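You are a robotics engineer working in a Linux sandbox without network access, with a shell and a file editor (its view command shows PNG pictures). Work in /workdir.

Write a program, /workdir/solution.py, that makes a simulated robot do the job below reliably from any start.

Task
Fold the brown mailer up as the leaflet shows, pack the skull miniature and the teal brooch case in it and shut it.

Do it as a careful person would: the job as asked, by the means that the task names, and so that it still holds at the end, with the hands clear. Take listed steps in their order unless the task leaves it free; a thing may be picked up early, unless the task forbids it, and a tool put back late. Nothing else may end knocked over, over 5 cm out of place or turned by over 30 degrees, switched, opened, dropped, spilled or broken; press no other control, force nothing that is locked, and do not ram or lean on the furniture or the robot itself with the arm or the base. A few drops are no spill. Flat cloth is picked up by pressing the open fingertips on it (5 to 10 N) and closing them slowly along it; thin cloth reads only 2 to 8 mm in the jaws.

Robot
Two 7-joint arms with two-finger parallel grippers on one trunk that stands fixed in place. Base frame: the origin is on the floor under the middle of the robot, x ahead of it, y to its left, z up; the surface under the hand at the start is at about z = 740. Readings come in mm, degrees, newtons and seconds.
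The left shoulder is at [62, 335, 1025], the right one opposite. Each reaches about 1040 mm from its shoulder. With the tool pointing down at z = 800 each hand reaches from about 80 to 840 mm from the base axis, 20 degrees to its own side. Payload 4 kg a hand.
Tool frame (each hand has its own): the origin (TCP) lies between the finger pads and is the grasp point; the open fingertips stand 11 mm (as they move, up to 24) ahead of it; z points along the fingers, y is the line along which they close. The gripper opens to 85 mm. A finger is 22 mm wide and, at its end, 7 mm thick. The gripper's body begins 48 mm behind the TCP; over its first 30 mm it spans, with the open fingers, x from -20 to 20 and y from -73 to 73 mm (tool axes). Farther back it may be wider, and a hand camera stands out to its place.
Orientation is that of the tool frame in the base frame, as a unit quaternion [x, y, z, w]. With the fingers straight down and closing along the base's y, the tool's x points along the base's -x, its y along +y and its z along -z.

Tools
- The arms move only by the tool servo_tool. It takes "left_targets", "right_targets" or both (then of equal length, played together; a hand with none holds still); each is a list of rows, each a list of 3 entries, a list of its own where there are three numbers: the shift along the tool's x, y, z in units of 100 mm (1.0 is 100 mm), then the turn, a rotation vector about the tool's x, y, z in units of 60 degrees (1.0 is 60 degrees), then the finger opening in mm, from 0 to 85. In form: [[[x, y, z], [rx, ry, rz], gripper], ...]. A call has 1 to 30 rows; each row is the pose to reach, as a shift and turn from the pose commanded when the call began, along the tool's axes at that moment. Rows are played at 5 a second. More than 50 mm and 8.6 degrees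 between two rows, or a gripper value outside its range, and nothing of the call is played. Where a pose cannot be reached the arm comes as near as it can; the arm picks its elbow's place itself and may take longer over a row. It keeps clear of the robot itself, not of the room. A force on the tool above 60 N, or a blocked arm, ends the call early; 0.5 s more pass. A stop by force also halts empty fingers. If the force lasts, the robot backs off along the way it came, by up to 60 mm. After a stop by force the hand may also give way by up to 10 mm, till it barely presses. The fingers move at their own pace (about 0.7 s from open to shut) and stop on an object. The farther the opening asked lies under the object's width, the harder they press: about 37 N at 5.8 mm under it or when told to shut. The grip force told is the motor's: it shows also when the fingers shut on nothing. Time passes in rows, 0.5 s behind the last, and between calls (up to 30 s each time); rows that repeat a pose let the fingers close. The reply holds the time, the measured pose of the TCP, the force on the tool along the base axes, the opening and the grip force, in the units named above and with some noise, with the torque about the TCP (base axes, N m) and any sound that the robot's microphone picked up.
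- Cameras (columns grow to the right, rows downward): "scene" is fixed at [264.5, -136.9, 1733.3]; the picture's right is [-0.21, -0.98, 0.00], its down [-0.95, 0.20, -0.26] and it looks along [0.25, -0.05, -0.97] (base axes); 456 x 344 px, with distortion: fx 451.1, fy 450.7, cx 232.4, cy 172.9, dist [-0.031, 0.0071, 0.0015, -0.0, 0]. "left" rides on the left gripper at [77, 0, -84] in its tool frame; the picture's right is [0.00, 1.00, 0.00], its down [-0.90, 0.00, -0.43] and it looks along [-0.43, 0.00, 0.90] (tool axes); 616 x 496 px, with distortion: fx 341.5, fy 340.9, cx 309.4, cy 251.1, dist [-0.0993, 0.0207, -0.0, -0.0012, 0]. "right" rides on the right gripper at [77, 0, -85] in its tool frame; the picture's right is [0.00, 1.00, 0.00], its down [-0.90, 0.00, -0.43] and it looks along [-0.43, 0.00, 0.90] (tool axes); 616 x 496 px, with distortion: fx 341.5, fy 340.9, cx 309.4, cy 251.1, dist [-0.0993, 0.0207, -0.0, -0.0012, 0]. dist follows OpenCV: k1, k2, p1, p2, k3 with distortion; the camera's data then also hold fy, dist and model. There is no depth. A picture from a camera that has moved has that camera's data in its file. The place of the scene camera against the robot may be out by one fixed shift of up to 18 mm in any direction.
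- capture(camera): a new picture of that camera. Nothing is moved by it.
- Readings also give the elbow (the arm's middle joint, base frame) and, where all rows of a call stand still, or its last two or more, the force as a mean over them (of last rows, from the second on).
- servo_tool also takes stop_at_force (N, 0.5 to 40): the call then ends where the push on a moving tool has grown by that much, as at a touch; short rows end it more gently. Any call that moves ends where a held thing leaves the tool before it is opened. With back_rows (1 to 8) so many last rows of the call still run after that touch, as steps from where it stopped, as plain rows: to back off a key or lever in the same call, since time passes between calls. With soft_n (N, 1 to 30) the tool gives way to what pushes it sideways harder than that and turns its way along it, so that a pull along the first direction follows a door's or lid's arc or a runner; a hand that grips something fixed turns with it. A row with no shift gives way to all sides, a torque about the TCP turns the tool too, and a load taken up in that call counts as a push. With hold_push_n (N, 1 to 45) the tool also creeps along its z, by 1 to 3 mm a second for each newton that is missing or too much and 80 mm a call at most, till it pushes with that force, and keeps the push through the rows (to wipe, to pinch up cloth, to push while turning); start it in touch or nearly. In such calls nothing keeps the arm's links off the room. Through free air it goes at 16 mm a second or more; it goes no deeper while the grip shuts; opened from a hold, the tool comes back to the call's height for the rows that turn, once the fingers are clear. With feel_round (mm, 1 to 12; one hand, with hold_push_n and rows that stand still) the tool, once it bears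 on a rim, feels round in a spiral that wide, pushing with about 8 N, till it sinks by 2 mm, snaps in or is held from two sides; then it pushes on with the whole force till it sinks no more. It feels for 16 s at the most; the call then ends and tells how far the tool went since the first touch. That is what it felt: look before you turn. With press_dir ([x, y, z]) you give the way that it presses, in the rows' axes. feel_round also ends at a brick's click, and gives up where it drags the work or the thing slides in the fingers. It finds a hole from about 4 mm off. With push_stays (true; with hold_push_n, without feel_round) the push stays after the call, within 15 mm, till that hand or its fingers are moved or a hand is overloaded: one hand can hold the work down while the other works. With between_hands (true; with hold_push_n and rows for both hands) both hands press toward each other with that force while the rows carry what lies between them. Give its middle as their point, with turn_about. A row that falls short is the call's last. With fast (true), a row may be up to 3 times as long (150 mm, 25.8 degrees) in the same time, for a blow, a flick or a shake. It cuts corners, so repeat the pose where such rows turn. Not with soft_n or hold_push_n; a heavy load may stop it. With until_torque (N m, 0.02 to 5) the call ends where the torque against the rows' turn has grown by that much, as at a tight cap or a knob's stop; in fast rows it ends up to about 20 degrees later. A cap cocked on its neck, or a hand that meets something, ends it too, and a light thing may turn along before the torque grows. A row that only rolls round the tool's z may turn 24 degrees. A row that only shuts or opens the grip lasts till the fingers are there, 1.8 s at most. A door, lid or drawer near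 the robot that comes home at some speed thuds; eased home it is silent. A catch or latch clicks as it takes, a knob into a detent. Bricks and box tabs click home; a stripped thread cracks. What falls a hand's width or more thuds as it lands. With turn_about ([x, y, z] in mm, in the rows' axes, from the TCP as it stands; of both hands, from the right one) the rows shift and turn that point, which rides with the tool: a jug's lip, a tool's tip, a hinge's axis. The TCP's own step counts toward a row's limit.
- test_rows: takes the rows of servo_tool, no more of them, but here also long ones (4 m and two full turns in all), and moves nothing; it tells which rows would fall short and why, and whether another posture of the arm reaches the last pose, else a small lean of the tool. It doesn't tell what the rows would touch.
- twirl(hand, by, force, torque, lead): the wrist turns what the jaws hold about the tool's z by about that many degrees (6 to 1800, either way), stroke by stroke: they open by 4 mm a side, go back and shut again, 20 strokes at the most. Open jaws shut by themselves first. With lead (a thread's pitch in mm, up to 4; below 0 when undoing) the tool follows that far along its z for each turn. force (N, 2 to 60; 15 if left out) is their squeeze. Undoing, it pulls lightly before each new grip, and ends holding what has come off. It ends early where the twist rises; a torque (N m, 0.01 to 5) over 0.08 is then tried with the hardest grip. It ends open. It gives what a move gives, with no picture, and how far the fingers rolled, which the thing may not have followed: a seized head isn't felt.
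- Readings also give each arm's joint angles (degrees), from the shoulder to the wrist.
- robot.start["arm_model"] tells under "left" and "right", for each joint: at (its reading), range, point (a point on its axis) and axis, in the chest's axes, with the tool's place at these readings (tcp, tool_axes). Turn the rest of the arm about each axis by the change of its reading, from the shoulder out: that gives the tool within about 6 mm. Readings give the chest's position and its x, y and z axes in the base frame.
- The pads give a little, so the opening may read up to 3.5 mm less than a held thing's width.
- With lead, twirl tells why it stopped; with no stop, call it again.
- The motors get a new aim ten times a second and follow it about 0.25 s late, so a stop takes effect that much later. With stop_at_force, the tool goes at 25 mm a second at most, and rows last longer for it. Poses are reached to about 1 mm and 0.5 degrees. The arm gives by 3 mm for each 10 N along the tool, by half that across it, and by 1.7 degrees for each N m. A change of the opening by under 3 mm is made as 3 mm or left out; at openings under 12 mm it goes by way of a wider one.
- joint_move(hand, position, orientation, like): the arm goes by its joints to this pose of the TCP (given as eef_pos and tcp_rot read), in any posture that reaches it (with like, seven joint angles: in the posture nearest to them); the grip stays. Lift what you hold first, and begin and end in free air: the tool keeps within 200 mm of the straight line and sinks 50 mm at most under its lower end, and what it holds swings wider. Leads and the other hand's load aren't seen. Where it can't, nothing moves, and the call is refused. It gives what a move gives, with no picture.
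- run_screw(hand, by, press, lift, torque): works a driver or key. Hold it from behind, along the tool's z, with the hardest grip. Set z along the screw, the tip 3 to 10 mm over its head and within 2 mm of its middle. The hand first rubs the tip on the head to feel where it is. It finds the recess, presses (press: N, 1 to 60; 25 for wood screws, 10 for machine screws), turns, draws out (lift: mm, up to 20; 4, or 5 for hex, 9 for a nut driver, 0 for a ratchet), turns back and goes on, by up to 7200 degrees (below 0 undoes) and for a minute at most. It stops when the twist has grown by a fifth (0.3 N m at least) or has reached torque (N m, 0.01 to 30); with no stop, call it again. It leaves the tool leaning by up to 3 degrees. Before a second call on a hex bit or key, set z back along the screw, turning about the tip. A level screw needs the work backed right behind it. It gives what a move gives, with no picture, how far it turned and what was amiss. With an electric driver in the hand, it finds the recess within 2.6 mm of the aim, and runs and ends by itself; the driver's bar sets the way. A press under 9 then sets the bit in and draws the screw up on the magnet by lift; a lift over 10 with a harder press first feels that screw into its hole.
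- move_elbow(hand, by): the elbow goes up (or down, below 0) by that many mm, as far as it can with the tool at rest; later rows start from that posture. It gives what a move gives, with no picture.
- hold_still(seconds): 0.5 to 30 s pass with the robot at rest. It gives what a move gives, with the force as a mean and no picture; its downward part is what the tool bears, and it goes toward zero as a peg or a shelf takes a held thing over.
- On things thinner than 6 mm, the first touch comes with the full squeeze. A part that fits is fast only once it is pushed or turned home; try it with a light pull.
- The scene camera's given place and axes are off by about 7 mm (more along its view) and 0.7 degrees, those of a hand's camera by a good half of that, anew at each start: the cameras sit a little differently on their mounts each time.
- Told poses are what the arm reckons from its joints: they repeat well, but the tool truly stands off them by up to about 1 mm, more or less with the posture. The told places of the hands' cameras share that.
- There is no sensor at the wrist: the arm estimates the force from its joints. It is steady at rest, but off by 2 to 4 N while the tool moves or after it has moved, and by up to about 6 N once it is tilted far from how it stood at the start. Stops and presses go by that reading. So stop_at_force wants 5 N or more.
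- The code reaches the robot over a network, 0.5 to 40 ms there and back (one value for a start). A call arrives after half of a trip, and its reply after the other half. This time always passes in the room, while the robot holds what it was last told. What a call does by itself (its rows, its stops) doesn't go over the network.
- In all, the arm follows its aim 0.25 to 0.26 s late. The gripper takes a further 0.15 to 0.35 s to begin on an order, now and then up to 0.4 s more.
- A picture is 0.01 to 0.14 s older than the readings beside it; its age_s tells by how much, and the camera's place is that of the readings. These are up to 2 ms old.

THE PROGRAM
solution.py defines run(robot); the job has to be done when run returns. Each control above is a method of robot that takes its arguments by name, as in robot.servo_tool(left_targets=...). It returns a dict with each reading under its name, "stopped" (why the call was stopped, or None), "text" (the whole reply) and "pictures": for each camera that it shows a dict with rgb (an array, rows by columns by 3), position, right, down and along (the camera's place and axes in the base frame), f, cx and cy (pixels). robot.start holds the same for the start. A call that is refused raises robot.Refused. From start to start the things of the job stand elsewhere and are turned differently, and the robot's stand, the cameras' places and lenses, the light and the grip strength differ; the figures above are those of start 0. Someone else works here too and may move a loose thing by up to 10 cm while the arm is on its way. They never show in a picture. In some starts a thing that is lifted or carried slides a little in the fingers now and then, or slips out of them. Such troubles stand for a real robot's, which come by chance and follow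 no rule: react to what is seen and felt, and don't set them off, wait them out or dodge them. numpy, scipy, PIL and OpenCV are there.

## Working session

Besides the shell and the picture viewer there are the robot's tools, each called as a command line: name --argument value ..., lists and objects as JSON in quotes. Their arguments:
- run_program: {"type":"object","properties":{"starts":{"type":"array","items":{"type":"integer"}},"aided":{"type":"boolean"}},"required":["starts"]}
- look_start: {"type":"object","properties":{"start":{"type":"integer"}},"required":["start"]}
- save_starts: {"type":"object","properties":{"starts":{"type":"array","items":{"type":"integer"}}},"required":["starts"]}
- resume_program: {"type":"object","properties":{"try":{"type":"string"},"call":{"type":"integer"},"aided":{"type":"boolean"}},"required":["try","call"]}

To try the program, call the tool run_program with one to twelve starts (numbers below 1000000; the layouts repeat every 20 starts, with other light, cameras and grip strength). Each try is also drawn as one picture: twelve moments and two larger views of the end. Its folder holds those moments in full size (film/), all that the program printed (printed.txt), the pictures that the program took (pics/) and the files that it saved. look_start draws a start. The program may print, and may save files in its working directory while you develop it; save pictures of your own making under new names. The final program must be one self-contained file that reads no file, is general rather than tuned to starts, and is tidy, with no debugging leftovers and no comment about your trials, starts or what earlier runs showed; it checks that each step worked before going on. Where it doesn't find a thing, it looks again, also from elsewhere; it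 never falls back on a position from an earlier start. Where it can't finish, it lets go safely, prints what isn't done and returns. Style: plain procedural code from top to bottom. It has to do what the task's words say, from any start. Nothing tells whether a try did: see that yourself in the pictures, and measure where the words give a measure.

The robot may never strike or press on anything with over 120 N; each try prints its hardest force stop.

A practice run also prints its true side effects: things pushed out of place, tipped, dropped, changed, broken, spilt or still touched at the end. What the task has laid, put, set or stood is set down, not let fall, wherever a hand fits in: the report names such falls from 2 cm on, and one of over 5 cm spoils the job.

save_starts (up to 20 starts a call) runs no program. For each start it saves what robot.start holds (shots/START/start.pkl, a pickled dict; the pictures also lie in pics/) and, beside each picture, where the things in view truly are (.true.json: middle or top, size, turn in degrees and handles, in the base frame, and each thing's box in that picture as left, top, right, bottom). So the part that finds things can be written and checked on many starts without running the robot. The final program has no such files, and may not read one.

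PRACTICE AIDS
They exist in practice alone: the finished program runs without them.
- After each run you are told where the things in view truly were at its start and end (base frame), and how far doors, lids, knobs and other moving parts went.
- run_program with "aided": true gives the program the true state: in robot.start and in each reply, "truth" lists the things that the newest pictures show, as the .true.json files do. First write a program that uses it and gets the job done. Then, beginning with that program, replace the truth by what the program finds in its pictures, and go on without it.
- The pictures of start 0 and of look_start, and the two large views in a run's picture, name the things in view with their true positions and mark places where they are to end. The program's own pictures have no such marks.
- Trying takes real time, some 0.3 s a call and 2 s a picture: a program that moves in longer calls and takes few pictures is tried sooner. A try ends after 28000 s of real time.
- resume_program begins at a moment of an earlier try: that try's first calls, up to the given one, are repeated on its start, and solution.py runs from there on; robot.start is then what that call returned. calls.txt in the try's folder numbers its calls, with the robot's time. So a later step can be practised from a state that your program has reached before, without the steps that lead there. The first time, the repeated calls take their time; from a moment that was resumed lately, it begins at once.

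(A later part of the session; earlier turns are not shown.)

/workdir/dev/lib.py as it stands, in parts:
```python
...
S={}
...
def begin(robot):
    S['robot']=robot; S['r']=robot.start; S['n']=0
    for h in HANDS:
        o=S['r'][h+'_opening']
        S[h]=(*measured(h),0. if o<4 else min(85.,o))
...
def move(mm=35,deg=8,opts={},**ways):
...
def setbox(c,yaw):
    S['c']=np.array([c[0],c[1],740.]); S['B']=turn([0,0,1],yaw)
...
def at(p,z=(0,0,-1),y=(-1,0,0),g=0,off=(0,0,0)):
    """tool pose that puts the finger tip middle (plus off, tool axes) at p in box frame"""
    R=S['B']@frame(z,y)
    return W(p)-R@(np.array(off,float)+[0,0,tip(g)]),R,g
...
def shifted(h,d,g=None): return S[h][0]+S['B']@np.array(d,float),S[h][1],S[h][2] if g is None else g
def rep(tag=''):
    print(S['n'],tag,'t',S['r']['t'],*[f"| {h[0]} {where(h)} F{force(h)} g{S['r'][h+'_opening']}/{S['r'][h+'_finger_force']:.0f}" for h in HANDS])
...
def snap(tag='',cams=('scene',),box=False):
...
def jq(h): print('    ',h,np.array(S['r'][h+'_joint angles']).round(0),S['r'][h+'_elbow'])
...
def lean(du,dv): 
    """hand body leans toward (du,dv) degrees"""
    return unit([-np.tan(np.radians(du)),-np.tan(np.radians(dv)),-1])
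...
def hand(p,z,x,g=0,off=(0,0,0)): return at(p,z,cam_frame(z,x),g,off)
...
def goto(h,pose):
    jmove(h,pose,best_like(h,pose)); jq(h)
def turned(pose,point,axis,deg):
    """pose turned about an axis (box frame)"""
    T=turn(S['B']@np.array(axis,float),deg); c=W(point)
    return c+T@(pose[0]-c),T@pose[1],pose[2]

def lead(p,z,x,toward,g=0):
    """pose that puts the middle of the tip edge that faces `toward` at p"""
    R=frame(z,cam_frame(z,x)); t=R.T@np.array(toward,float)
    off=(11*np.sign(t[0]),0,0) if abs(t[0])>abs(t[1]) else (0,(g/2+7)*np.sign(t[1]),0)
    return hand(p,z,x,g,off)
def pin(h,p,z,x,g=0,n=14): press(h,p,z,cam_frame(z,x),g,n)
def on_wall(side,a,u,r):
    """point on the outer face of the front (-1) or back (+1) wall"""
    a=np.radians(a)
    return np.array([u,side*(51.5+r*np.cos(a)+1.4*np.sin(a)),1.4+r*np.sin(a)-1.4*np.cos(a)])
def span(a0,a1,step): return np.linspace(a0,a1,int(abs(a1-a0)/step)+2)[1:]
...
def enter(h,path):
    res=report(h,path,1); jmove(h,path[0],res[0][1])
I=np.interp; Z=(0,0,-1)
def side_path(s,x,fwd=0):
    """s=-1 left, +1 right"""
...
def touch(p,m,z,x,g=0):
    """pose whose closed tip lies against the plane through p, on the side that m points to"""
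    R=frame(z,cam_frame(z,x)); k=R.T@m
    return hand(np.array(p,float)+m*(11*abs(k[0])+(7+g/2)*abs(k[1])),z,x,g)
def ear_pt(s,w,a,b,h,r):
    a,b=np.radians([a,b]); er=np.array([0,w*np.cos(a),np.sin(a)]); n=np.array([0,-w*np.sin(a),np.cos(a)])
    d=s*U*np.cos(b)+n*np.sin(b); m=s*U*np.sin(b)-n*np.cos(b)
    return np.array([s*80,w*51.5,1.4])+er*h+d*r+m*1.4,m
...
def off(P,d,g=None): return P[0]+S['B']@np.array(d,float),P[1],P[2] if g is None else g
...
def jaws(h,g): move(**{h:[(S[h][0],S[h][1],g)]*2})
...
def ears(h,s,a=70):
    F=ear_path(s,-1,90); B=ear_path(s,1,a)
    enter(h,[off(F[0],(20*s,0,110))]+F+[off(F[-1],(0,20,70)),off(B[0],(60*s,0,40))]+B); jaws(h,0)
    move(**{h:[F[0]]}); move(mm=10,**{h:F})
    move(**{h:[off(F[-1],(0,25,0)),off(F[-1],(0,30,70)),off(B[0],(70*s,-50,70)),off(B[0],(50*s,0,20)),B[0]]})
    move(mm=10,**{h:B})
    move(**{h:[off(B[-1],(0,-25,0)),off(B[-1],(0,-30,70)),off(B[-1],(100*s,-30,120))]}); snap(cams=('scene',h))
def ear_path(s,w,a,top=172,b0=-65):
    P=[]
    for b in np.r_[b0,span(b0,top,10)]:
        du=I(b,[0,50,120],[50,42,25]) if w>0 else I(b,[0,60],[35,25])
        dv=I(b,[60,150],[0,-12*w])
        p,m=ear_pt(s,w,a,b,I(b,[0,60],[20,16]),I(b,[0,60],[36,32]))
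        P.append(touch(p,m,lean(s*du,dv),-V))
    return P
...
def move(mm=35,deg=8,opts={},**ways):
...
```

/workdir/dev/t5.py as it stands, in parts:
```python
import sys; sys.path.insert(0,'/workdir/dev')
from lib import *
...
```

```bash
cd /workdir; sed -i 's/def ear_path(s,w,a,top=172,b0=-65)/def ear_path(s,w,a,top=172,b0=-28)/' dev/lib.py; cat > solution.py <<'E'
import sys; sys.path.insert(0,'/workdir/dev')
from lib import *
def run(robot):
    begin(robot); setbox([511,60],-90); S['right']=hand((44.5,-52,24),Z,U,0)
    P=lambda w,g:hand((-79.7,0,w),Z,-V,g)
    move(left=[P(23,0)]*4); rep('squeeze')
    move(right=[hand((44.5,-52,24),Z,U,30)]*3); move(right=[hand((44.5,-52,90),Z,U,30),hand((200,-50,170),Z,U,0)])
    def B(a):
        n=np.array([0,np.sin(np.radians(a)),-np.cos(np.radians(a))])
        return touch(on_wall(1,a,60,45),n,lean(50,35),V)
    enter('right',[off(B(45),(170,0,130)),off(B(45),(100,0,10)),B(45),B(92)]); jaws('right',0)
    move(right=[off(B(45),(100,0,10)),B(45)]); snap(cams=('scene','left'))
    move(mm=5,right=[B(a) for a in span(45,80,5)]); rep('80'); snap(cams=('scene','left'))
    move(mm=5,right=[B(a) for a in span(80,97,5)]); rep('97'); snap(cams=('scene','left'))
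    move(right=[B(70),off(B(70),(100,0,10)),off(B(70),(170,-60,130))]); rep('back'); snap(cams=('scene','left'))
    ears('right',1,90); rep('ears')
    A,B,C=side_path(1,-V)
    out=off(A[0],(30,0,4))
    enter('right',[off(out,(0,0,110)),out]+A+B+C); jq('right')
    H=S['left']
    move(right=[out],left=[turned(H,(-84.6,0,0),V,-8.5)]); snap(cams=('scene','right'))
    move(mm=15,right=[A[0]]); rep('under')
    move(mm=8,left=[H])
    move(mm=12,right=A); rep('A'); snap(cams=('scene','right'))
    move(mm=8,right=B); rep('B'); snap(cams=('scene','right'))
    move(mm=8,right=C[:5]); rep('C'); snap(cams=('scene','right'))
    move(mm=8,right=C[5:9]); rep('C'); snap(cams=('scene','right'))
    move(mm=8,right=C[9:]+C[-1:]*2); rep('C'); snap(cams=('scene','right'))
    move(right=[hand((79.7,0,22),Z,-V,0)]*4); rep('squeeze'); snap(cams=('right',))
    move(right=[hand((79.7,0,22),Z,-V,40)]*4); rep('open'); snap(cams=('right',))
E
```

```text
(no output)
```

resume_program --try "024_start18" --call 139 --aided true

```text
start 18: the program ran to its end; ended at 268 s after 51 calls; force stops 0; side effects: art mailer right inner is still touched; art mailer left side is still touched; art mailer left inner is still touched; picture: runs/029_start18/film.png
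truly, at the start (base frame, mm): brown mailer middle [589.0, 18.0, 741.0], turned -86.0 degrees; skull miniature middle [520.0, -220.0, 748.0], turned -165.0 degrees; brown mailer inside top [593.0, 19.0, 743.0], turned -86.0 degrees; teal brooch case middle [613.0, -260.0, 748.0], turned 87.0 degrees; brown mailer right inner wall middle [600.0, -158.0, 741.0], turned to -0.0 degrees (shut 90.0, open 0.0); brown mailer right front ear middle [517.0, -89.0, 741.0], turned to -0.0 degrees (shut 90.0, open 0.0); brown mailer left front ear middle [504.0, 116.0, 741.0], turned to -0.0 degrees (shut 90.0, open 0.0); brown mailer right wall top middle [598.0, -126.0, 741.0], turned to -0.0 degrees (shut 90.0, open 0.0); brown mailer front wall middle [509.0, 13.0, 741.0], turned to 0.0 degrees (shut 90.0, open 0.0); brown mailer right outer wall middle [596.0, -94.0, 741.0], turned to -0.0 degrees (shut 90.0, open 0.0); brown mailer left outer wall middle [583.0, 131.0, 741.0], turned to -0.0 degrees (shut 90.0, open 0.0); brown mailer left wall top middle [581.0, 163.0, 741.0], turned to -0.0 degrees (shut 90.0, open 0.0); brown mailer left inner wall middle [579.0, 194.0, 741.0], turned to -0.0 degrees (shut 90.0, open 0.0); leaflet middle [802.0, -325.0, 873.0], turned -90.0 degrees; brown mailer left back ear middle [662.0, 125.0, 741.0], turned to 0.0 degrees (shut 90.0, open 0.0); brown mailer right back ear middle [675.0, -79.0, 741.0], turned to 0.0 degrees (shut 90.0, open 0.0)
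truly, at the end (base frame, mm): brown mailer middle [510.0, 61.0, 741.0], turned -90.0 degrees; skull miniature middle [503.0, -225.0, 748.0], turned -142.0 degrees; brown mailer inside top [514.0, 61.0, 743.0], turned -90.0 degrees; teal brooch case middle [613.0, -260.0, 748.0], turned 87.0 degrees; brown mailer left inner wall middle [510.0, 138.0, 775.0], turned to 122.9 degrees (shut 90.0, open 0.0); brown mailer right inner wall middle [510.0, -7.0, 779.0], turned to 114.9 degrees (shut 90.0, open 0.0); brown mailer left outer wall middle [510.0, 144.0, 771.0], turned to 90.5 degrees (shut 90.0, open 0.0); brown mailer right outer wall middle [510.0, -23.0, 771.0], turned to 89.5 degrees (shut 90.0, open 0.0); brown mailer left wall top middle [510.0, 141.0, 801.0], turned to 56.2 degrees (shut 90.0, open 0.0); brown mailer right wall top middle [510.0, -21.0, 802.0], turned to 40.8 degrees (shut 90.0, open 0.0); brown mailer right front ear middle [481.0, -20.0, 769.0], turned to 89.4 degrees (shut 90.0, open 0.0); brown mailer left front ear middle [480.0, 141.0, 769.0], turned to 89.9 degrees (shut 90.0, open 0.0); brown mailer left back ear middle [552.0, 141.0, 776.0], turned to 90.0 degrees (shut 90.0, open 0.0); brown mailer right back ear middle [553.0, -19.0, 776.0], turned to 89.2 degrees (shut 90.0, open 0.0); brown mailer front wall middle [458.0, 60.0, 770.0], turned to 89.5 degrees (shut 90.0, open 0.0); brown mailer back wall middle [574.0, 61.0, 768.0], turned to 65.3 degrees (shut 90.0, open 0.0)
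truly, parts that move: brown mailer right inner wall turns from 90 (shut) to 0 (open) degrees: -0 at the start, -0 to 117.9 on the way, 114.9 at the end; brown mailer right front ear turns from 90 (shut) to 0 (open) degrees: -0 at the start, -0.6 to 168.7 on the way, 89.4 at the end; brown mailer left front ear turns from 90 (shut) to 0 (open) degrees: -0 at the start, -0 to 89.9 on the way, 89.9 at the end; brown mailer right wall top turns from 90 (shut) to 0 (open) degrees: -0 at the start, -0 to 70.2 on the way, 40.8 at the end; brown mailer front wall turns from 90 (shut) to 0 (open) degrees: 0 at the start, 0 to 89.8 on the way, 89.5 at the end; brown mailer right outer wall turns from 90 (shut) to 0 (open) degrees: -0 at the start, -0 to 90.4 on the way, 89.5 at the end; brown mailer left outer wall turns from 90 (shut) to 0 (open) degrees: -0 at the start, -0 to 90.5 on the way, 90.5 at the end; brown mailer left wall top turns from 90 (shut) to 0 (open) degrees: -0 at the start, -0 to 56.7 on the way, 56.2 at the end
WT=54 L=1 RBE=-1 RFE=-1 RLW=1
  right 24 q0 [ 11.  27.  -0. 117. 125. -43.  33.] q1 [ 27.  44.   4. 105. 115. -23.  32.] mar 26.0 j 4 elbow y -345.0 -186.0 z 1239.0
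26 SNAP  ([510.0, 62.0, 741.0], -90.0, 0) BW=65 FW=90 LBE=90 LFE=90 LIW=123 LLW=1 LOW=90 LWT=54 L=1 RBE=79 RFE=85 RIW=1 RLW=1 RWT=1
26 ears t 245.5 | l [-81.9  -0.1  21.3] F[-0.9 -0.9  2.8] g10.5/26 | r [150.2   4.1 137.9] F[-0.8 -0.1 -1. ] g0.0/29
  right 23 q0 [  3.  42.  20. 104. 115. -72.  56.] q1 [ 55.  52.  37.  84. 145. -56.  -9.] mar 30.0 j 5 elbow y -329.0 -57.0 z 1263.0
     right [  2.  42.  18. 104. 116. -71.  55.] [340.0, -326.0, 1339.1]
30 SNAP  ([510.0, 63.0, 754.0], -90.0, 9) BW=65 FW=90 LBE=90 LFE=90 LIW=123 LLW=1 LOW=90 LWT=55 L=1 RIW=1 RWT=1
31 under t 250.8 | l [-85.2  -0.2  21.5] F[1.9 1.6 2.2] g9.7/24 | r [190.7  -0.1  11.1] F[-0.7  0.   0.4] g0.0/30
33 A t 255.9 | l [-82.6  -0.2  21.3] F[-0.8 -1.2  3.2] g10.0/25 | r [ 94.9   0.3 101.6] F[ 1.  -0.4  0.4] g0.0/30
35 SNAP  ([510.0, 63.0, 742.0], -90.0, 0) FW=90 LBE=90 LFE=90 LIW=124 LOW=90 LWT=54 RBE=86 RFE=89 RIW=5 RLW=1 ROW=82 RWT=6
36 B t 259.7 | l [-81.7  -0.2  21.1] F[-1.  -0.2  3.4] g10.5/26 | r [76.6  0.1 60.1] F[-0.7 -0.1  2.2] g63.2/0
38 SNAP  ([510.0, 62.0, 741.0], -90.0, 0) FW=90 LBE=90 LFE=90 LIW=123 LOW=90 LWT=54 RBE=91 RFE=89 RIW=24 RLW=1 ROW=88 RWT=70
39 C t 261.5 | l [-81.9  -0.2  20.9] F[-0.5  0.   3.1] g10.0/25 | r [67.8  0.2 40.1] F[-0.4  0.5  3.7] g49.1/0
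41 SNAP  ([510.0, 62.0, 741.0], -90.0, 0) BW=65 FW=90 LBE=90 LFE=90 LIW=124 LOW=90 LWT=54 RBE=96 RFE=90 RIW=59 ROW=90 RWT=66
42 C t 262.9 | l [-81.   -0.4  20.8] F[0.6 0.5 1.8] g9.7/24 | r [70.3  0.4 28. ] F[-2.4  2.   4.1] g29.7/1
44 SNAP  ([510.0, 61.0, 741.0], -90.0, 0) BW=65 FW=90 LBE=90 LFE=90 LIW=124 LOW=90 LWT=55 RBE=88 RFE=89 RIW=88 ROW=88 RWT=62
45 C t 264.8 | l [-80.5  -0.5  20.7] F[2.3 0.2 0.4] g9.7/23 | r [75.8 -0.1 23.9] F[-5.9 -0.2  7.2] g17.6/24
47 SNAP  ([510.0, 61.0, 741.0], -90.0, 0) BW=65 FW=90 LBE=90 LFE=90 LIW=123 LOW=90 LWT=56 RBE=89 RFE=89 RIW=112 ROW=89 RWT=56
48 squeeze t 266.4 | l [-80.6  -0.5  20.7] F[2.2 0.2 0.3] g9.2/23 | r [77.8 -0.1 23.4] F[-4.6  0.3  4. ] g12.4/32
49 SNAP  ([510.0, 61.0, 741.0], -90.0, 0) BW=65 FW=90 LBE=90 LFE=90 LIW=123 LOW=90 LWT=56 RBE=90 RFE=90 RIW=118 ROW=90 RWT=56
50 open t 267.8 | l [-80.7  -0.5  20.7] F[ 1.9 -0.1  0.5] g9.2/23 | r [79.1 -0.1 22.3] F[-3.6  1.6  0.8] g40.8/1
51 SNAP  ([510.0, 61.0, 741.0], -90.0, 0) BW=65 FW=90 LBE=90 LFE=90 LIW=123 LOW=90 LWT=56 RBE=89 RFE=89 RIW=115 ROW=90 RWT=41
```

```bash
cd /workdir; head -16 $(ls -d runs/* | tail -1)/printed.txt | cut -c1-190
```

```text
1 squeeze t 195.0 | l [-79.1   0.3  23.3] F[ 3.1 -1.7  5.2] g11.6/30 | r [ 44.1 -52.2  24.7] F[-2.2  1.5 -0.6] g2.7/31
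  right 7 q0 [  -6.   67.   -0.   42.  137. -106. -161.] q1 [   7.   75.   -2.   47.  133.  -86. -162.] mar 11.0 j 6 elbow y -377.0 -283.0 z 1113.0
8 SNAP  ([510.0, 61.0, 742.0], -90.0, 1) BW=65 FW=90 LFE=90 LIW=123 LLW=1 LOW=90 LWT=55 RBE=-3 RIW=1 ROW=1 RWT=1
9 80 t 213.9 | l [-81.3  -1.5  22.9] F[-0.4 -3.7  7.6] g9.7/24 | r [62.5 74.  42.2] F[-0.1  4.6 -2.5] g0.0/29
11 SNAP  ([506.0, 60.0, 745.0], -92.0, 2) BW=65 FW=90 LBE=90 LFE=90 LIW=123 LLW=1 LOW=90 LWT=56 L=5 RBE=-3 RLW=2 ROW=1 RWT=1
12 97 t 215.3 | l [-82.   -3.9  23.1] F[-3.7 -9.   9.3] g11.1/28 | r [65.6 62.  45.3] F[ 2.2  6.8 -4.7] g0.0/29
14 SNAP  ([499.0, 61.0, 746.0], -96.0, 3) BW=65 FW=90 LBE=90 LFE=90 LIW=123 LLW=1 LOW=90 LWT=57 L=4 RBE=-3 RLW=2 ROW=1 RWT=1
15 back t 217.7 | l [-81.9  -0.4  22.3] F[-0.2 -2.8  5.5] g10.0/24 | r [230.7  19.5 168.9] F[-2.9 -0.3 -0.3] g0.0/28
17 SNAP  ([509.0, 62.0, 741.0], -90.0, 0) BW=65 FW=90 LFE=90 LIW=123 LLW=1 LOW=90 LWT=54 L=1 RBE=-1 RFE=-1 RLW=1
  right 24 q0 [ 11.  27.  -0. 117. 125. -43.  33.] q1 [ 27.  44.   4. 105. 115. -23.  32.] mar 26.0 j 4 elbow y -345.0 -186.0 z 1239.0
26 SNAP  ([510.0, 62.0, 741.0], -90.0, 0) BW=65 FW=90 LBE=90 LFE=90 LIW=123 LLW=1 LOW=90 LWT=54 L=1 RBE=79 RFE=85 RIW=1 RLW=1 RWT=1
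26 ears t 245.5 | l [-81.9  -0.1  21.3] F[-0.9 -0.9  2.8] g10.5/26 | r [150.2   4.1 137.9] F[-0.8 -0.1 -1. ] g0.0/29
  right 23 q0 [  3.  42.  20. 104. 115. -72.  56.] q1 [ 55.  52.  37.  84. 145. -56.  -9.] mar 30.0 j 5 elbow y -329.0 -57.0 z 1263.0
     right [  2.  42.  18. 104. 116. -71.  55.] [340.0, -326.0, 1339.1]
30 SNAP  ([510.0, 63.0, 754.0], -90.0, 9) BW=65 FW=90 LBE=90 LFE=90 LIW=123 LLW=1 LOW=90 LWT=55 L=1 RIW=1 RWT=1
31 under t 250.8 | l [-85.2  -0.2  21.5] F[1.9 1.6 2.2] g9.7/24 | r [190.7  -0.1  11.1] F[-0.7  0.   0.4] g0.0/30
```

```bash
cd /workdir; cat >> dev/lib.py <<'E'
def down(h): return (S[h][1].T@[0,0,-1.]).tolist()
E
cat > solution.py <<'E'
import sys; sys.path.insert(0,'/workdir/dev')
from lib import *
def run(robot):
    begin(robot); setbox([474,38],-87)
    goto('right',hand((175,0,130),Z,U,60)); jaws('right',60)
    pin('right',(175,0,0),Z,U,60,20); rep('held')
    move(left=[shifted('left',(0,-10,60),0),hand((-120,30,130),lean(-20,0),V),hand((-190,160,70),lean(-48,0),V)]); snap(box=True)
    def arc(a):
        return lead(on_wall(1,a,I(a,[105,130],[-95,-10]),I(a,[105,130],[113,56])),lean(I(a,[95,130],[-48,-4]),0),V,-V)
    move(left=[arc(20)]); 
    move(mm=14,left=[arc(a) for a in span(20,145,5)]); rep('145'); snap(cams=('scene','right'))
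    for dv in (-5,-3,-1,0):
        move(left=[shifted('left',(0,dv*k/8,0)) for k in range(1,9)],opts=dict(hold_push_n=45,press_dir=down('left'))); rep('pressed'); snap(cams=('right',))
    move(mm=20,left=[arc(a) for a in span(170,75,8)]+[hand((-190,130,130),lean(-48,0),V),hand((-240,60,170),lean(-15,0),V)]); rep('back'); snap(cams=('scene','right'))
    goto('left',hand((-200,-20,150),Z,-V,70)); jaws('left',70)
    move(left=[hand((-60,-10,120),lean(0,-10),-V,70)])
    pin('left',(-55,20,0),lean(0,-10),-V,70,25); rep('held'); 
    move(right=[shifted('right',(0,0,160))]); snap(cams=('scene','right'),box=True)
    def arc(a,r): return lead(on_wall(-1,a,I(a,[20,90],[35,55]),r),lean(I(a,[20,90],[0,25]),I(a,[20,80],[-45,-4])),-V,V)
    P=[hand((60,-160,150),lean(0,-10),-V),hand((35,-135,30),lean(0,-30),-V),arc(-15,75),arc(-20,50)]
    enter('right',P+[arc(a,48) for a in span(-20,180,10)]); jaws('right',0)
    move(right=P)
    move(mm=10,right=[arc(a,I(a,[90,135],[49,53])) for a in span(-20,145,7)]); rep('145'); snap(cams=('scene','right'))
    for dv in (5,3,1,0):
        move(right=[shifted('right',(0,dv*k/8,0)) for k in range(1,9)],opts=dict(hold_push_n=45,press_dir=down('right'))); rep('pressed'); snap(cams=('right',))
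    move(right=[arc(a,52) for a in (170,150,120,90,70)]+[arc(70,110),at((150,-100,190),g=0)]); snap(cams=('scene','right'))
    move(left=[shifted('left',(0,-15,70)),shifted('left',(-100,-40,160))]); snap(cams=('scene','right','left'),box=True)
    for k in range(3): robot.hold_still(seconds=20); snap(cams=('scene','right','left'))
E
```

```text
(no output)
```

resume_program --try "020_start18" --call 41 --aided true

```text
start 18: the program ran to its end; ended at 223 s after 68 calls; force stops 0; side effects: none; picture: runs/030_start18/film.png
truly, at the start (base frame, mm): brown mailer middle [589.0, 18.0, 741.0], turned -86.0 degrees; skull miniature middle [520.0, -220.0, 748.0], turned -165.0 degrees; brown mailer inside top [593.0, 19.0, 743.0], turned -86.0 degrees; teal brooch case middle [613.0, -260.0, 748.0], turned 87.0 degrees; brown mailer right inner wall middle [600.0, -158.0, 741.0], turned to -0.0 degrees (shut 90.0, open 0.0); brown mailer right front ear middle [517.0, -89.0, 741.0], turned to -0.0 degrees (shut 90.0, open 0.0); brown mailer left front ear middle [504.0, 116.0, 741.0], turned to -0.0 degrees (shut 90.0, open 0.0); brown mailer right wall top middle [598.0, -126.0, 741.0], turned to -0.0 degrees (shut 90.0, open 0.0); brown mailer front wall middle [509.0, 13.0, 741.0], turned to 0.0 degrees (shut 90.0, open 0.0); brown mailer right outer wall middle [596.0, -94.0, 741.0], turned to -0.0 degrees (shut 90.0, open 0.0); brown mailer left outer wall middle [583.0, 131.0, 741.0], turned to -0.0 degrees (shut 90.0, open 0.0); brown mailer left wall top middle [581.0, 163.0, 741.0], turned to -0.0 degrees (shut 90.0, open 0.0); brown mailer left inner wall middle [579.0, 194.0, 741.0], turned to -0.0 degrees (shut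 90.0, open 0.0); leaflet middle [802.0, -325.0, 873.0], turned -90.0 degrees; brown mailer left back ear middle [662.0, 125.0, 741.0], turned to 0.0 degrees (shut 90.0, open 0.0); brown mailer right back ear middle [675.0, -79.0, 741.0], turned to 0.0 degrees (shut 90.0, open 0.0)
truly, at the end (base frame, mm): brown mailer middle [459.0, 188.0, 750.0], turned -98.0 degrees; skull miniature middle [503.0, -225.0, 748.0], turned -142.0 degrees; brown mailer inside top [463.0, 187.0, 751.0], turned -98.0 degrees; teal brooch case middle [613.0, -260.0, 748.0], turned 87.0 degrees; brown mailer tuck flap middle [515.0, 169.0, 919.0], turned to 64.4 degrees (shut 90.0, open 0.0); brown mailer lid middle [528.0, 171.0, 855.0], turned to -0.6 degrees (shut 90.0, open 0.0); brown mailer left lid wing middle [540.0, 263.0, 862.0], turned to 1.2 degrees (shut 90.0, open 0.0); brown mailer front wall middle [410.0, 193.0, 779.0], turned to 92.9 degrees (shut 90.0, open 0.0); brown mailer right lid wing middle [515.0, 79.0, 850.0], turned to -0.5 degrees (shut 90.0, open 0.0); brown mailer back wall middle [515.0, 178.0, 778.0], turned to 81.3 degrees (shut 90.0, open 0.0); brown mailer left front ear middle [410.0, 292.0, 785.0], turned to -37.7 degrees (shut 90.0, open 0.0); brown mailer right front ear middle [385.0, 97.0, 772.0], turned to -30.4 degrees (shut 90.0, open 0.0); brown mailer left back ear middle [543.0, 272.0, 780.0], turned to -42.0 degrees (shut 90.0, open 0.0); brown mailer left outer wall middle [475.0, 299.0, 758.0], turned to 2.1 degrees (shut 90.0, open 0.0); brown mailer right back ear middle [516.0, 81.0, 768.0], turned to -43.2 degrees (shut 90.0, open 0.0); brown mailer right outer wall middle [443.0, 77.0, 743.0], turned to 1.4 degrees (shut 90.0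, open 0.0)
truly, parts that move: brown mailer right inner wall turns from 90 (shut) to 0 (open) degrees: -0 at the start, -0 to 1 on the way, 0.5 at the end; brown mailer right front ear turns from 90 (shut) to 0 (open) degrees: -0 at the start, -56.5 to 1.4 on the way, -30.4 at the end; brown mailer left front ear turns from 90 (shut) to 0 (open) degrees: -0 at the start, -68.2 to -0 on the way, -37.7 at the end; brown mailer right wall top turns from 90 (shut) to 0 (open) degrees: -0 at the start, -0.6 to 0.4 on the way, -0.6 at the end; brown mailer front wall turns from 90 (shut) to 0 (open) degrees: 0 at the start, 0 to 157.8 on the way, 92.9 at the end; brown mailer right outer wall turns from 90 (shut) to 0 (open) degrees: -0 at the start, -1.3 to 1.4 on the way, 1.4 at the end; brown mailer left outer wall turns from 90 (shut) to 0 (open) degrees: -0 at the start, -0.4 to 2.1 on the way, 2.1 at the end; brown mailer left wall top turns from 90 (shut) to 0 (open) degrees: -0 at the start, -0 to 0.3 on the way, 0.3 at the end
79 RFE=1
22 back t 102.5 | l [-240.4   54.1  144.9] F[-1.3 -0.4 -0.8] g0.0/29 | r [173.5   0.7   2.1] F[ 1.5 -2.8 19.2] g61.3/7
24 SNAP  ([471.0, 38.0, 742.0], -86.0, 0) BW=98 FW=1 LLW=1 L=1 RBE=-43 RFE=1 RIW=1
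     left [ 12.  21.  -3. 108.   1.  50. 162.] [211.1, 304.7, 1416.8]
30 held t 119.4 | l [-54.1  19.7   3.9] F[-2.9 -6.  25.5] g72.1/11 | r [173.5   0.9   2.1] F[ 1.9 -2.1 20.3] g61.3/7
   ! 31 ['stopped in row 3 (right hand): the held thing left the tool; the commanded pose is now the measured one']
34 SNAP  ([472.0, 38.0, 741.0], -87.0, 0) BW=81 FW=1 LBE=-42 LLW=1 RBE=-43 TF=80
  right 11 q0 [ 40.  18. -20. 114.  21.  45. 110.] q1 [  8.  46. -23. 111. 158. -14.   0.] mar 13.0 j 4 elbow y -298.0 24.0 z 1253.0
38 145 t 145.6 | l [-52.6  24.5   3.8] F[-2.  -3.  23.8] g72.4/11 | r [ 54.3 -21.8  35.5] F[-1.8 -5.7  5.5] g0.0/25
40 SNAP  ([476.0, 36.0, 741.0], -85.0, 0) BW=81 FW=138 LBE=-42 LFE=-6 LLW=1 RBE=-43 RFE=-6 RWT=-1
41 pressed t 147.9 | l [-52.2  24.7   3.7] F[-2.8 -3.4 25.8] g72.4/12 | r [ 53.9 -12.4  20.5] F[ 2.  -9.6 42.5] g0.0/25
42 SNAP  ([476.0, 36.0, 741.0], -85.0, 0) BW=81 FW=157 LBE=-42 LFE=-66 LLW=1 RBE=-43 RFE=-56 RWT=-1
43 pressed t 150.1 | l [-52.3  24.8   3.7] F[-2.8 -3.1 25.6] g72.4/12 | r [ 53.9 -12.1  20.3] F[  3.2 -12.9  45.1] g0.0/25
44 SNAP  ([476.0, 36.0, 741.0], -85.0, 0) BW=81 FW=158 LBE=-42 LFE=-67 LLW=1 RBE=-42 RFE=-56 RWT=-1
45 pressed t 152.2 | l [-52.3  24.9   3.7] F[-2.7 -2.8 25.5] g72.4/11 | r [ 53.8 -11.9  20.2] F[  3.5 -14.4  45.5] g0.0/25
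46 SNAP  ([476.0, 36.0, 741.0], -85.0, 0) BW=81 FW=158 LBE=-42 LFE=-68 LLW=1 RBE=-42 RFE=-56 RWT=-1
47 pressed t 154.4 | l [-52.2  25.    3.7] F[-2.7 -2.6 25.5] g72.4/12 | r [ 53.9 -11.6  20.2] F[  3.6 -14.6  45.8] g0.0/25
48 SNAP  ([476.0, 36.0, 741.0], -85.0, 0) BW=81 FW=158 LBE=-42 LFE=-68 LLW=1 RBE=-42 RFE=-56 RWT=-1
51 SNAP  ([476.0, 36.0, 741.0], -85.0, 0) BW=81 FW=93 LBE=-42 LFE=-38 LLW=1 RBE=-42 TF=80
   ! 52 ['stopped in row 3 (left hand): the held thing left the tool; the commanded pose is now the measured one']
56 SNAP  ([459.0, 188.0, 750.0], -98.0, 4) BW=81 FW=93 LBE=-42 LFE=-38 LLW=1 LOW=2 L=-1 RBE=-43 RFE=-30 ROW=1 TF=64
59 SNAP  ([459.0, 188.0, 750.0], -98.0, 4) BW=81 FW=93 LBE=-42 LFE=-38 LLW=1 LOW=2 L=-1 RBE=-43 RFE=-30 ROW=1 TF=64
62 SNAP  ([459.0, 188.0, 750.0], -98.0, 4) BW=81 FW=93 LBE=-42 LFE=-38 LLW=1 LOW=2 L=-1 RBE=-43 RFE=-30 ROW=1 TF=64
65 SNAP  ([459.0, 188.0, 750.0], -98.0, 4) BW=81 FW=93 LBE=-42 LFE=-38 LLW=1 LOW=2 L=-1 RBE=-43 RFE=-30 ROW=1 TF=64
```

```bash
cd /workdir; head -18 $(ls -d runs/* | tail -1)/printed.txt | cut -c1-190
```

```text
     right [  25.   30.    2.   96.   -1.   53. -110.] [256.0, -243.9, 1386.8]
5 held t 75.4 | l [-37.8  20.4   1.7] F[-4.1 -0.9 20. ] g52.1/6 | r [175.3   0.    2.3] F[ 2.6 -4.4 20.2] g61.3/8
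   ! 6 ['stopped in row 3 (left hand): the held thing left the tool; the commanded pose is now the measured one']
8 SNAP  ([474.0, 37.0, 742.0], -87.0, 0) BW=41 LBE=1 LLW=1
11 145 t 87.5 | l [-10.8  19.5  40. ] F[-1.2  2.7  9.3] g0.0/26 | r [174.1   0.5   2.3] F[ 2.8 -3.3 20.1] g61.3/8
13 SNAP  ([474.0, 37.0, 741.0], -87.0, 0) BW=139 FW=1 LBE=-4 LLW=2 L=1 RBE=-4 RFE=1 RIW=1
14 pressed t 89.7 | l [-8.  23.  26.6] F[-4.6  3.4 40.1] g0.0/26 | r [174.1   0.5   2.3] F[ 2.8 -2.4 19.4] g61.3/8
15 SNAP  ([474.0, 37.0, 741.0], -87.0, 0) BW=148 FW=1 LBE=-24 LLW=1 L=1 RBE=-24 RFE=1
16 pressed t 91.9 | l [-7.8 18.8 18.8] F[-6.   3.6 37.8] g0.0/26 | r [174.1   0.5   2.3] F[ 2.7 -2.4 19.5] g61.3/8
17 SNAP  ([474.0, 37.0, 741.0], -87.0, 0) BW=159 FW=1 LBE=-58 LLW=1 L=1 RBE=-58 RFE=1
18 pressed t 94.1 | l [-7.9 17.2 14.7] F[-7.2  0.7 41.7] g0.0/25 | r [174.1   0.5   2.3] F[ 2.8 -2.2 19.1] g61.3/7
19 SNAP  ([474.0, 37.0, 741.0], -87.0, 0) BW=164 FW=1 LBE=-79 LLW=1 L=1 RBE=-79 RFE=1
20 pressed t 96.3 | l [-7.9 17.2 14.6] F[-7.7 -0.1 42.5] g0.0/26 | r [174.1   0.5   2.3] F[ 2.8 -2.1 19.3] g61.3/6
21 SNAP  ([474.0, 37.0, 741.0], -87.0, 0) BW=165 FW=1 LBE=-79 LLW=1 L=1 RBE=-79 RFE=1
22 back t 102.5 | l [-240.4   54.1  144.9] F[-1.3 -0.4 -0.8] g0.0/29 | r [173.5   0.7   2.1] F[ 1.5 -2.8 19.2] g61.3/7
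24 SNAP  ([471.0, 38.0, 742.0], -86.0, 0) BW=98 FW=1 LLW=1 L=1 RBE=-43 RFE=1 RIW=1
     left [ 12.  21.  -3. 108.   1.  50. 162.] [211.1, 304.7, 1416.8]
30 held t 119.4 | l [-54.1  19.7   3.9] F[-2.9 -6.  25.5] g72.1/11 | r [173.5   0.9   2.1] F[ 1.9 -2.1 20.3] g61.3/7
```

```bash
cd /workdir; cat >> dev/lib.py <<'E'
def ear_path(s,w,a=90,top=172):
    P=[]
    for b in np.r_[-12,span(-12,top,10)]:
        du=I(b,[0,50,120],[54,42,25]) if w>0 else I(b,[0,60],[35,25])
        dv=I(b,[60,150],[0,-12*w])
        p,m=ear_pt(s,w,a,b,I(b,[0,60],[22,16]),I(b,[-12,10,60],[30,35,32]))
        P.append(touch(p,m,lean(s*du,dv),-V))
    z=lean(s*(55 if w>0 else 35),0)
    return [hand((s*99,w*112,24),z,-V),hand((s*99,w*88,24),z,-V)]+P
def ears(h,s,a=90):
    F=ear_path(s,-1,90); B=ear_path(s,1,a)
    enter(h,[off(F[0],(60*s,0,130))]+F+[off(F[-1],(0,20,70)),off(B[0],(60*s,0,40))]+B); jaws(h,0)
    move(**{h:[F[0]]}); move(mm=10,**{h:F})
    move(**{h:[off(F[-1],(0,22,0)),off(F[-1],(0,25,70)),off(B[0],(75*s,-110,70)),off(B[0],(70*s,0,30)),B[0]]}); snap(cams=('scene',h))
    move(mm=10,**{h:B})
    move(**{h:[off(B[-1],(0,-25,0)),off(B[-1],(0,-35,70)),off(B[-1],(120*s,-45,120))]}); snap(cams=('scene',h))
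def pinch_front(h,s):
    goto(h,hand((120*s,-110,170),Z,s*U,36)); jaws(h,36)
    move(**{h:[hand((45*s,-55,80),Z,s*U,36),hand((45*s,-52,22),Z,s*U,36)]}); move(mm=6,**{h:[hand((45*s,-51.5,24),Z,s*U,0)]*4}); rep('pinch')
E
cat > solution.py <<'E'
import sys; sys.path.insert(0,'/workdir/dev')
from lib import *
def run(robot):
    begin(robot); setbox([474,38],-87)
    goto('right',hand((175,0,130),Z,U,60)); jaws('right',60)
    pin('right',(175,0,0),Z,U,60,20); rep('held')
    move(left=[shifted('left',(0,-10,60),0),hand((-120,30,130),lean(-20,0),V),hand((-190,160,70),lean(-48,0),V)]); snap(box=True)
    def arc(a):
        return lead(on_wall(1,a,I(a,[105,130],[-95,-10]),I(a,[105,130],[113,56])),lean(I(a,[95,130],[-48,-4]),0),V,-V)
    move(left=[arc(20)]); 
    move(mm=14,left=[arc(a) for a in span(20,145,5)])
    move(left=[shifted('left',(0,-10*min(1,k/14),0)) for k in range(1,25)],opts=dict(hold_push_n=45,press_dir=down('left'))); rep('pressed'); snap(cams=('right',))
    move(mm=20,left=[arc(a) for a in span(165,85,8)]+[hand((-190,130,130),lean(-48,0),V),hand((-260,40,170),lean(-15,0),V)]); rep('back'); snap(cams=('scene','right'))
    goto('left',hand((-220,-70,170),Z,-V,70)); jaws('left',70)
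    move(left=[hand((-55,-60,70),lean(0,-10),-V,70),hand((-55,10,45),lean(0,-10),-V,70)])
    pin('left',(-55,20,0),lean(0,-10),-V,70,25); rep('held'); 
    move(right=[shifted('right',(0,0,160))]); snap(cams=('scene','right'),box=True)
    def arc(a,r): return lead(on_wall(-1,a,I(a,[20,90],[35,55]),r),lean(I(a,[20,90],[0,25]),I(a,[20,80],[-45,-4])),-V,V)
    P=[hand((100,-160,150),lean(0,-10),-V),hand((35,-135,30),lean(0,-30),-V),arc(-15,75),arc(-20,50)]
    enter('right',P+[arc(a,48) for a in span(-20,180,10)]); jaws('right',0)
    move(right=P)
    move(mm=10,right=[arc(a,I(a,[90,135],[49,53])) for a in span(-20,145,7)])
    move(right=[shifted('right',(0,9*min(1,k/12),0)) for k in range(1,20)],opts=dict(hold_push_n=45,press_dir=down('right'))); rep('pressed'); snap(cams=('right',))
    move(right=[arc(a,52) for a in (160,140,120,100,80)]+[arc(80,90),at((190,-120,170),g=0)]); snap(cams=('scene','right'))
    move(left=[shifted('left',(0,-22,75)),shifted('left',(0,-80,90)),shifted('left',(-160,-90,160))]); snap(cams=('scene','right','left'),box=True)
    pinch_front('right',1)
    move(right=[shifted('right',(0,0,3))]); setbox([510,60],-90)
    move(right=[hand((45,-51.5,27),Z,U,0),hand((45,-51.5,24),Z,U,0)]); rep('placed'); snap(box=True)
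    ears('left',-1)
    A,B,C=side_path(-1,-V)
    out=off(A[0],(-35,0,4))
    enter('left',[off(out,(0,0,130)),out]+A+B+C); jq('left')
    H=S['right']
    move(left=[out],right=[off(turned(H,(205,0,0),V,6),(0,0,-1))])
    move(mm=15,left=[A[0]]); rep('under')
    move(mm=8,right=[H])
    move(mm=12,left=A); rep('A'); snap(cams=('scene','left'))
    move(mm=8,left=B); rep('B'); snap(cams=('scene','left'))
    move(mm=8,left=C[:5]); rep('C'); snap(cams=('scene','left'))
    move(mm=8,left=C[5:9]); rep('C'); snap(cams=('scene','left'))
    move(mm=8,left=C[9:]+C[-1:]*2); rep('C'); snap(cams=('scene','left','right'))
    move(left=[hand((-79.7,0,22),Z,-V,0)]*4); rep('squeeze'); snap(cams=('left',))
    move(left=[hand((-79.7,0,22),Z,-V,40)]*4); rep('open'); snap(cams=('left',))
E
```

```text
(no output)
```

resume_program --try "020_start18" --call 41 --aided true

```text
start 18: the program ran to its end; ended at 226 s after 82 calls; force stops 0; side effects: art mailer front is still touched; art mailer left inner is still touched; picture: runs/031_start18/film.png
truly, at the start (base frame, mm): brown mailer middle [589.0, 18.0, 741.0], turned -86.0 degrees; skull miniature middle [520.0, -220.0, 748.0], turned -165.0 degrees; brown mailer inside top [593.0, 19.0, 743.0], turned -86.0 degrees; teal brooch case middle [613.0, -260.0, 748.0], turned 87.0 degrees; brown mailer right inner wall middle [600.0, -158.0, 741.0], turned to -0.0 degrees (shut 90.0, open 0.0); brown mailer right front ear middle [517.0, -89.0, 741.0], turned to -0.0 degrees (shut 90.0, open 0.0); brown mailer left front ear middle [504.0, 116.0, 741.0], turned to -0.0 degrees (shut 90.0, open 0.0); brown mailer right wall top middle [598.0, -126.0, 741.0], turned to -0.0 degrees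 (shut 90.0, open 0.0); brown mailer front wall middle [509.0, 13.0, 741.0], turned to 0.0 degrees (shut 90.0, open 0.0); brown mailer right outer wall middle [596.0, -94.0, 741.0], turned to -0.0 degrees (shut 90.0, open 0.0); brown mailer left outer wall middle [583.0, 131.0, 741.0], turned to -0.0 degrees (shut 90.0, open 0.0); brown mailer left wall top middle [581.0, 163.0, 741.0], turned to -0.0 degrees (shut 90.0, open 0.0); brown mailer left inner wall middle [579.0, 194.0, 741.0], turned to -0.0 degrees (shut 90.0, open 0.0); leaflet middle [802.0, -325.0, 873.0], turned -90.0 degrees; brown mailer left back ear middle [662.0, 125.0, 741.0], turned to 0.0 degrees (shut 90.0, open 0.0); brown mailer right back ear middle [675.0, -79.0, 741.0], turned to 0.0 degrees (shut 90.0, open 0.0)
truly, at the end (base frame, mm): brown mailer middle [510.0, 60.0, 743.0], turned -90.0 degrees; skull miniature middle [503.0, -225.0, 748.0], turned -142.0 degrees; brown mailer inside top [514.0, 60.0, 745.0], turned -90.0 degrees; teal brooch case middle [613.0, -260.0, 748.0], turned 87.0 degrees; brown mailer left outer wall middle [510.0, 143.0, 774.0], turned to 88.6 degrees (shut 90.0, open 0.0); brown mailer left inner wall middle [510.0, 127.0, 780.0], turned to 96.7 degrees (shut 90.0, open 0.0); brown mailer left wall top middle [510.0, 140.0, 805.0], turned to 61.3 degrees (shut 90.0, open 0.0); brown mailer left front ear middle [481.0, 139.0, 773.0], turned to 89.4 degrees (shut 90.0, open 0.0); brown mailer front wall middle [459.0, 59.0, 772.0], turned to 89.9 degrees (shut 90.0, open 0.0); brown mailer right front ear middle [448.0, -41.0, 769.0], turned to -28.3 degrees (shut 90.0, open 0.0); brown mailer left lid wing middle [569.0, 147.0, 854.0], turned to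 32.0 degrees (shut 90.0, open 0.0); brown mailer right outer wall middle [510.0, -53.0, 741.0], turned to 1.3 degrees (shut 90.0, open 0.0); brown mailer back wall middle [567.0, 59.0, 772.0], turned to 80.5 degrees (shut 90.0, open 0.0); brown mailer right wall top middle [511.0, -85.0, 742.0], turned to 1.3 degrees (shut 90.0, open 0.0); brown mailer lid middle [580.0, 57.0, 850.0], turned to -0.8 degrees (shut 90.0, open 0.0); brown mailer right back ear middle [578.0, -40.0, 766.0], turned to -29.9 degrees (shut 90.0, open 0.0)
truly, parts that move: brown mailer right inner wall turns from 90 (shut) to 0 (open) degrees: -0 at the start, -0 to 0.6 on the way, 0.4 at the end; brown mailer right front ear turns from 90 (shut) to 0 (open) degrees: -0 at the start, -55.5 to 0.6 on the way, -28.3 at the end; brown mailer left front ear turns from 90 (shut) to 0 (open) degrees: -0 at the start, -66.8 to 168.7 on the way, 89.4 at the end; brown mailer right wall top turns from 90 (shut) to 0 (open) degrees: -0 at the start, -0.5 to 1.3 on the way, 1.3 at the end; brown mailer front wall turns from 90 (shut) to 0 (open) degrees: 0 at the start, 0 to 157.6 on the way, 89.9 at the end; brown mailer right outer wall turns from 90 (shut) to 0 (open) degrees: -0 at the start, -0 to 3.3 on the way, 1.3 at the end; brown mailer left outer wall turns from 90 (shut) to 0 (open) degrees: -0 at the start, -0 to 90 on the way, 88.6 at the end; brown mailer left wall top turns from 90 (shut) to 0 (open) degrees: -0 at the start, -0 to 74.4 on the way, 61.3 at the end
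laced t 175.2 | l [-184.8 -118.6  162.4] F[-0.2  0.  -0.8] g68.9/0 | r [ 45.1 -51.1  24.2] F[-1.4  0.   0.1] g2.7/32
47 SNAP  ([511.0, 59.0, 742.0], -90.0, 0) BW=83 FW=90 LBE=-39 LFE=-35 RBE=-39 RFE=-28
  left 18 q0 [-13.  22.   0. 120. 137. -56.  44.] q1 [  8.  42.  -2. 112. 115. -23.  48.] mar 18.0 j 4 elbow y 264.0 445.0 z 1204.0
54 SNAP  ([510.0, 59.0, 742.0], -90.0, 0) BW=82 FW=90 LBE=-39 LFE=85 LLW=1 RBE=-39 RFE=-28
58 SNAP  ([510.0, 59.0, 743.0], -90.0, 1) BW=78 FW=90 LFE=85 LLW=34 L=-1 RBE=-30 RFE=-28 ROW=1
  left 23 q0 [-12.  43.  20.  96. 126. -82.  57.] q1 [ 44.  46.  34.  98. 146. -47.   6.] mar 28.0 j 5 elbow y 121.0 415.0 z 1253.0
     left [-13.  42.  18.  96. 127. -82.  56.] [338.0, 398.0, 1333.0]
61 under t 208.7 | l [-190.4   -0.    10.5] F[ 0.1 -3.3  0.1] g0.0/29 | r [ 47.1 -52.4  39.6] F[-1.6  0.9  0.2] g2.7/31
63 A t 214.0 | l [-94.4   0.3 101.7] F[-1.7 -2.6  0.2] g0.0/29 | r [ 43.8 -52.6  24.2] F[-0.3  0.5  0.8] g2.7/31
65 SNAP  ([510.0, 60.0, 743.0], -90.0, 1) BW=77 FW=90 LBE=87 LFE=89 LIW=6 LLW=34 LOW=83 LWT=6 L=-1 RFE=-28 ROW=1 RWT=1
66 B t 217.3 | l [-75.4   0.5  59.3] F[-0.8 -1.5  2.2] g62.9/0 | r [ 43.9 -52.9  23.8] F[-0.5  0.8 -0.6] g2.7/31
68 SNAP  ([510.0, 59.0, 742.0], -90.0, 1) BW=78 FW=90 LBE=90 LFE=89 LIW=35 LLW=34 LOW=89 LWT=62 L=-1 RFE=-28 ROW=1 RWT=1
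69 C t 219.1 | l [-68.   -0.2  39.2] F[ 0.4 -1.3  2.9] g48.9/1 | r [ 44.2 -52.7  24.1] F[-0.7  0.3 -0.1] g2.7/31
71 SNAP  ([510.0, 59.0, 743.0], -90.0, 1) BW=79 FW=90 LBE=92 LFE=89 LIW=52 LLW=34 LOW=89 LWT=74 L=-1 RFE=-28 ROW=1 RWT=1
72 C t 220.5 | l [-71.6  -0.2  27. ] F[ 1.6 -1.8  3.4] g30.0/1 | r [ 44.2 -52.8  24. ] F[-1.4  0.6 -0.3] g2.7/31
74 SNAP  ([510.0, 59.0, 743.0], -90.0, 1) BW=79 FW=90 LBE=89 LFE=89 LIW=78 LLW=34 LOW=88 LWT=73 L=-1 RFE=-28 ROW=1 RWT=1
75 C t 222.9 | l [-79.7   0.3  22.4] F[ 1.4 -2.4  3.5] g10.5/4 | r [ 44.5 -52.9  23.9] F[-2.7  1.3 -0.5] g2.7/31
78 SNAP  ([510.0, 59.0, 742.0], -90.0, 1) BW=80 FW=90 LBE=90 LFE=90 LIW=111 LLW=34 LOW=90 LWT=68 L=-1 RBE=-30 RFE=-28 ROW=1 RWT=1
79 squeeze t 224.8 | l [-79.8   0.3  22.2] F[ 0.6 -2.   1.7] g9.2/30 | r [ 44.8 -52.9  23.9] F[-2.2  1.3 -0.1] g2.7/31
80 SNAP  ([510.0, 59.0, 742.0], -90.0, 1) BW=80 FW=90 LFE=90 LIW=112 LLW=34 LOW=90 LWT=68 L=-1 RBE=-30 RFE=-28 ROW=1 RWT=1
81 open t 226.1 | l [-79.6   0.6  21.8] F[-0.6 -1.1  0. ] g40.5/0 | r [ 44.  -52.4  24.5] F[-2.2 -0.9  0.6] g2.7/31
82 SNAP  ([510.0, 60.0, 743.0], -90.0, 1) BW=80 FW=90 LFE=89 LIW=97 LLW=32 LOW=89 LWT=61 L=-1 RBE=-30 RFE=-28 ROW=1 RWT=1
```

```bash
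cd /workdir; head -24 $(ls -d runs/* | tail -1)/printed.txt | cut -c1-190
```

```text
     right [  26.   31.    2.   96.   -1.   53. -110.] [256.0, -241.9, 1386.8]
5 held t 76.3 | l [-37.9  20.6   1.6] F[-1.  -2.6 19.8] g52.1/6 | r [175.    0.8   2.2] F[ 2.9 -4.5 19.7] g61.3/8
   ! 6 ['stopped in row 3 (left hand): the held thing left the tool; the commanded pose is now the measured one']
8 SNAP  ([475.0, 37.0, 742.0], -87.0, 0) BW=41 LBE=1 LLW=1
12 pressed t 95.4 | l [-8.2 18.8 14.8] F[-5.3  3.2 43.9] g0.0/26 | r [173.8   0.3   2.1] F[ 3.5 -3.7 19.4] g61.3/6
13 SNAP  ([474.0, 37.0, 741.0], -87.0, 0) BW=164 FW=1 LBE=-79 LLW=1 L=1 RBE=-79 RFE=1
14 back t 102.4 | l [-259.7   32.8  146.3] F[-1.5 -0.8 -0.6] g0.0/30 | r [173.8   0.7   2.2] F[ 3.4 -2.4 19.8] g61.6/7
16 SNAP  ([469.0, 38.0, 742.0], -86.0, 0) BW=93 FW=1 LLW=1 L=1 RBE=-39 RFE=1 RIW=1
     left [ 11.  14.  -2. 115.   0.  51. 164.] [157.7, 316.0, 1433.8]
22 held t 119.9 | l [-53.7  20.5   4. ] F[-2.6 -5.7 25.5] g72.4/11 | r [173.8   0.6   2.1] F[ 3.3 -1.9 19.1] g61.3/6
   ! 23 ['stopped in row 3 (right hand): the held thing left the tool; the commanded pose is now the measured one']
26 SNAP  ([469.0, 38.0, 741.0], -86.0, 0) BW=83 FW=1 LBE=-39 LLW=1 RBE=-39
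  right 11 q0 [ 35.  14. -20. 120.  19.  42. 116.] q1 [  8.  46. -24. 111. 158. -15.   1.] mar 12.0 j 4 elbow y -300.0 22.0 z 1254.0
31 pressed t 150.4 | l [-51.8  29.7   4. ] F[-2.2 -2.7 25.1] g72.4/11 | r [ 53.8 -13.5  20.1] F[  3.2 -15.9  44.9] g0.0/27
32 SNAP  ([472.0, 37.0, 741.0], -85.0, 0) BW=83 FW=158 LBE=-39 LFE=-67 LLW=1 RBE=-39 RFE=-56
35 SNAP  ([472.0, 36.0, 741.0], -85.0, 0) BW=83 FW=89 LBE=-39 LFE=-35 LLW=1 RBE=-39
   ! 36 ['stopped in row 3 (left hand): the held thing left the tool; the commanded pose is now the measured one']
40 SNAP  ([471.0, 37.0, 742.0], -85.0, 0) FW=89 LBE=-39 LFE=-35 LLW=1 RFE=-28
     right [  37.   19.   -1.  106.    1.   55. -123.] [171.9, -253.9, 1422.8]
44 pinch t 173.3 | l [-213.9  -61.2  162.4] F[-0.1 -0.2  0.1] g68.9/0 | r [ 44.8 -51.7  23.7] F[-0.3  1.6  0.4] g2.7/31
46 placed t 175.2 | l [-184.8 -118.6  162.4] F[-0.2  0.  -0.8] g68.9/0 | r [ 45.1 -51.1  24.2] F[-1.4  0.   0.1] g2.7/32
47 SNAP  ([511.0, 59.0, 742.0], -90.0, 0) BW=83 FW=90 LBE=-39 LFE=-35 RBE=-39 RFE=-28
  left 18 q0 [-13.  22.   0. 120. 137. -56.  44.] q1 [  8.  42.  -2. 112. 115. -23.  48.] mar 18.0 j 4 elbow y 264.0 445.0 z 1204.0
54 SNAP  ([510.0, 59.0, 742.0], -90.0, 0) BW=82 FW=90 LBE=-39 LFE=85 LLW=1 RBE=-39 RFE=-28
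```

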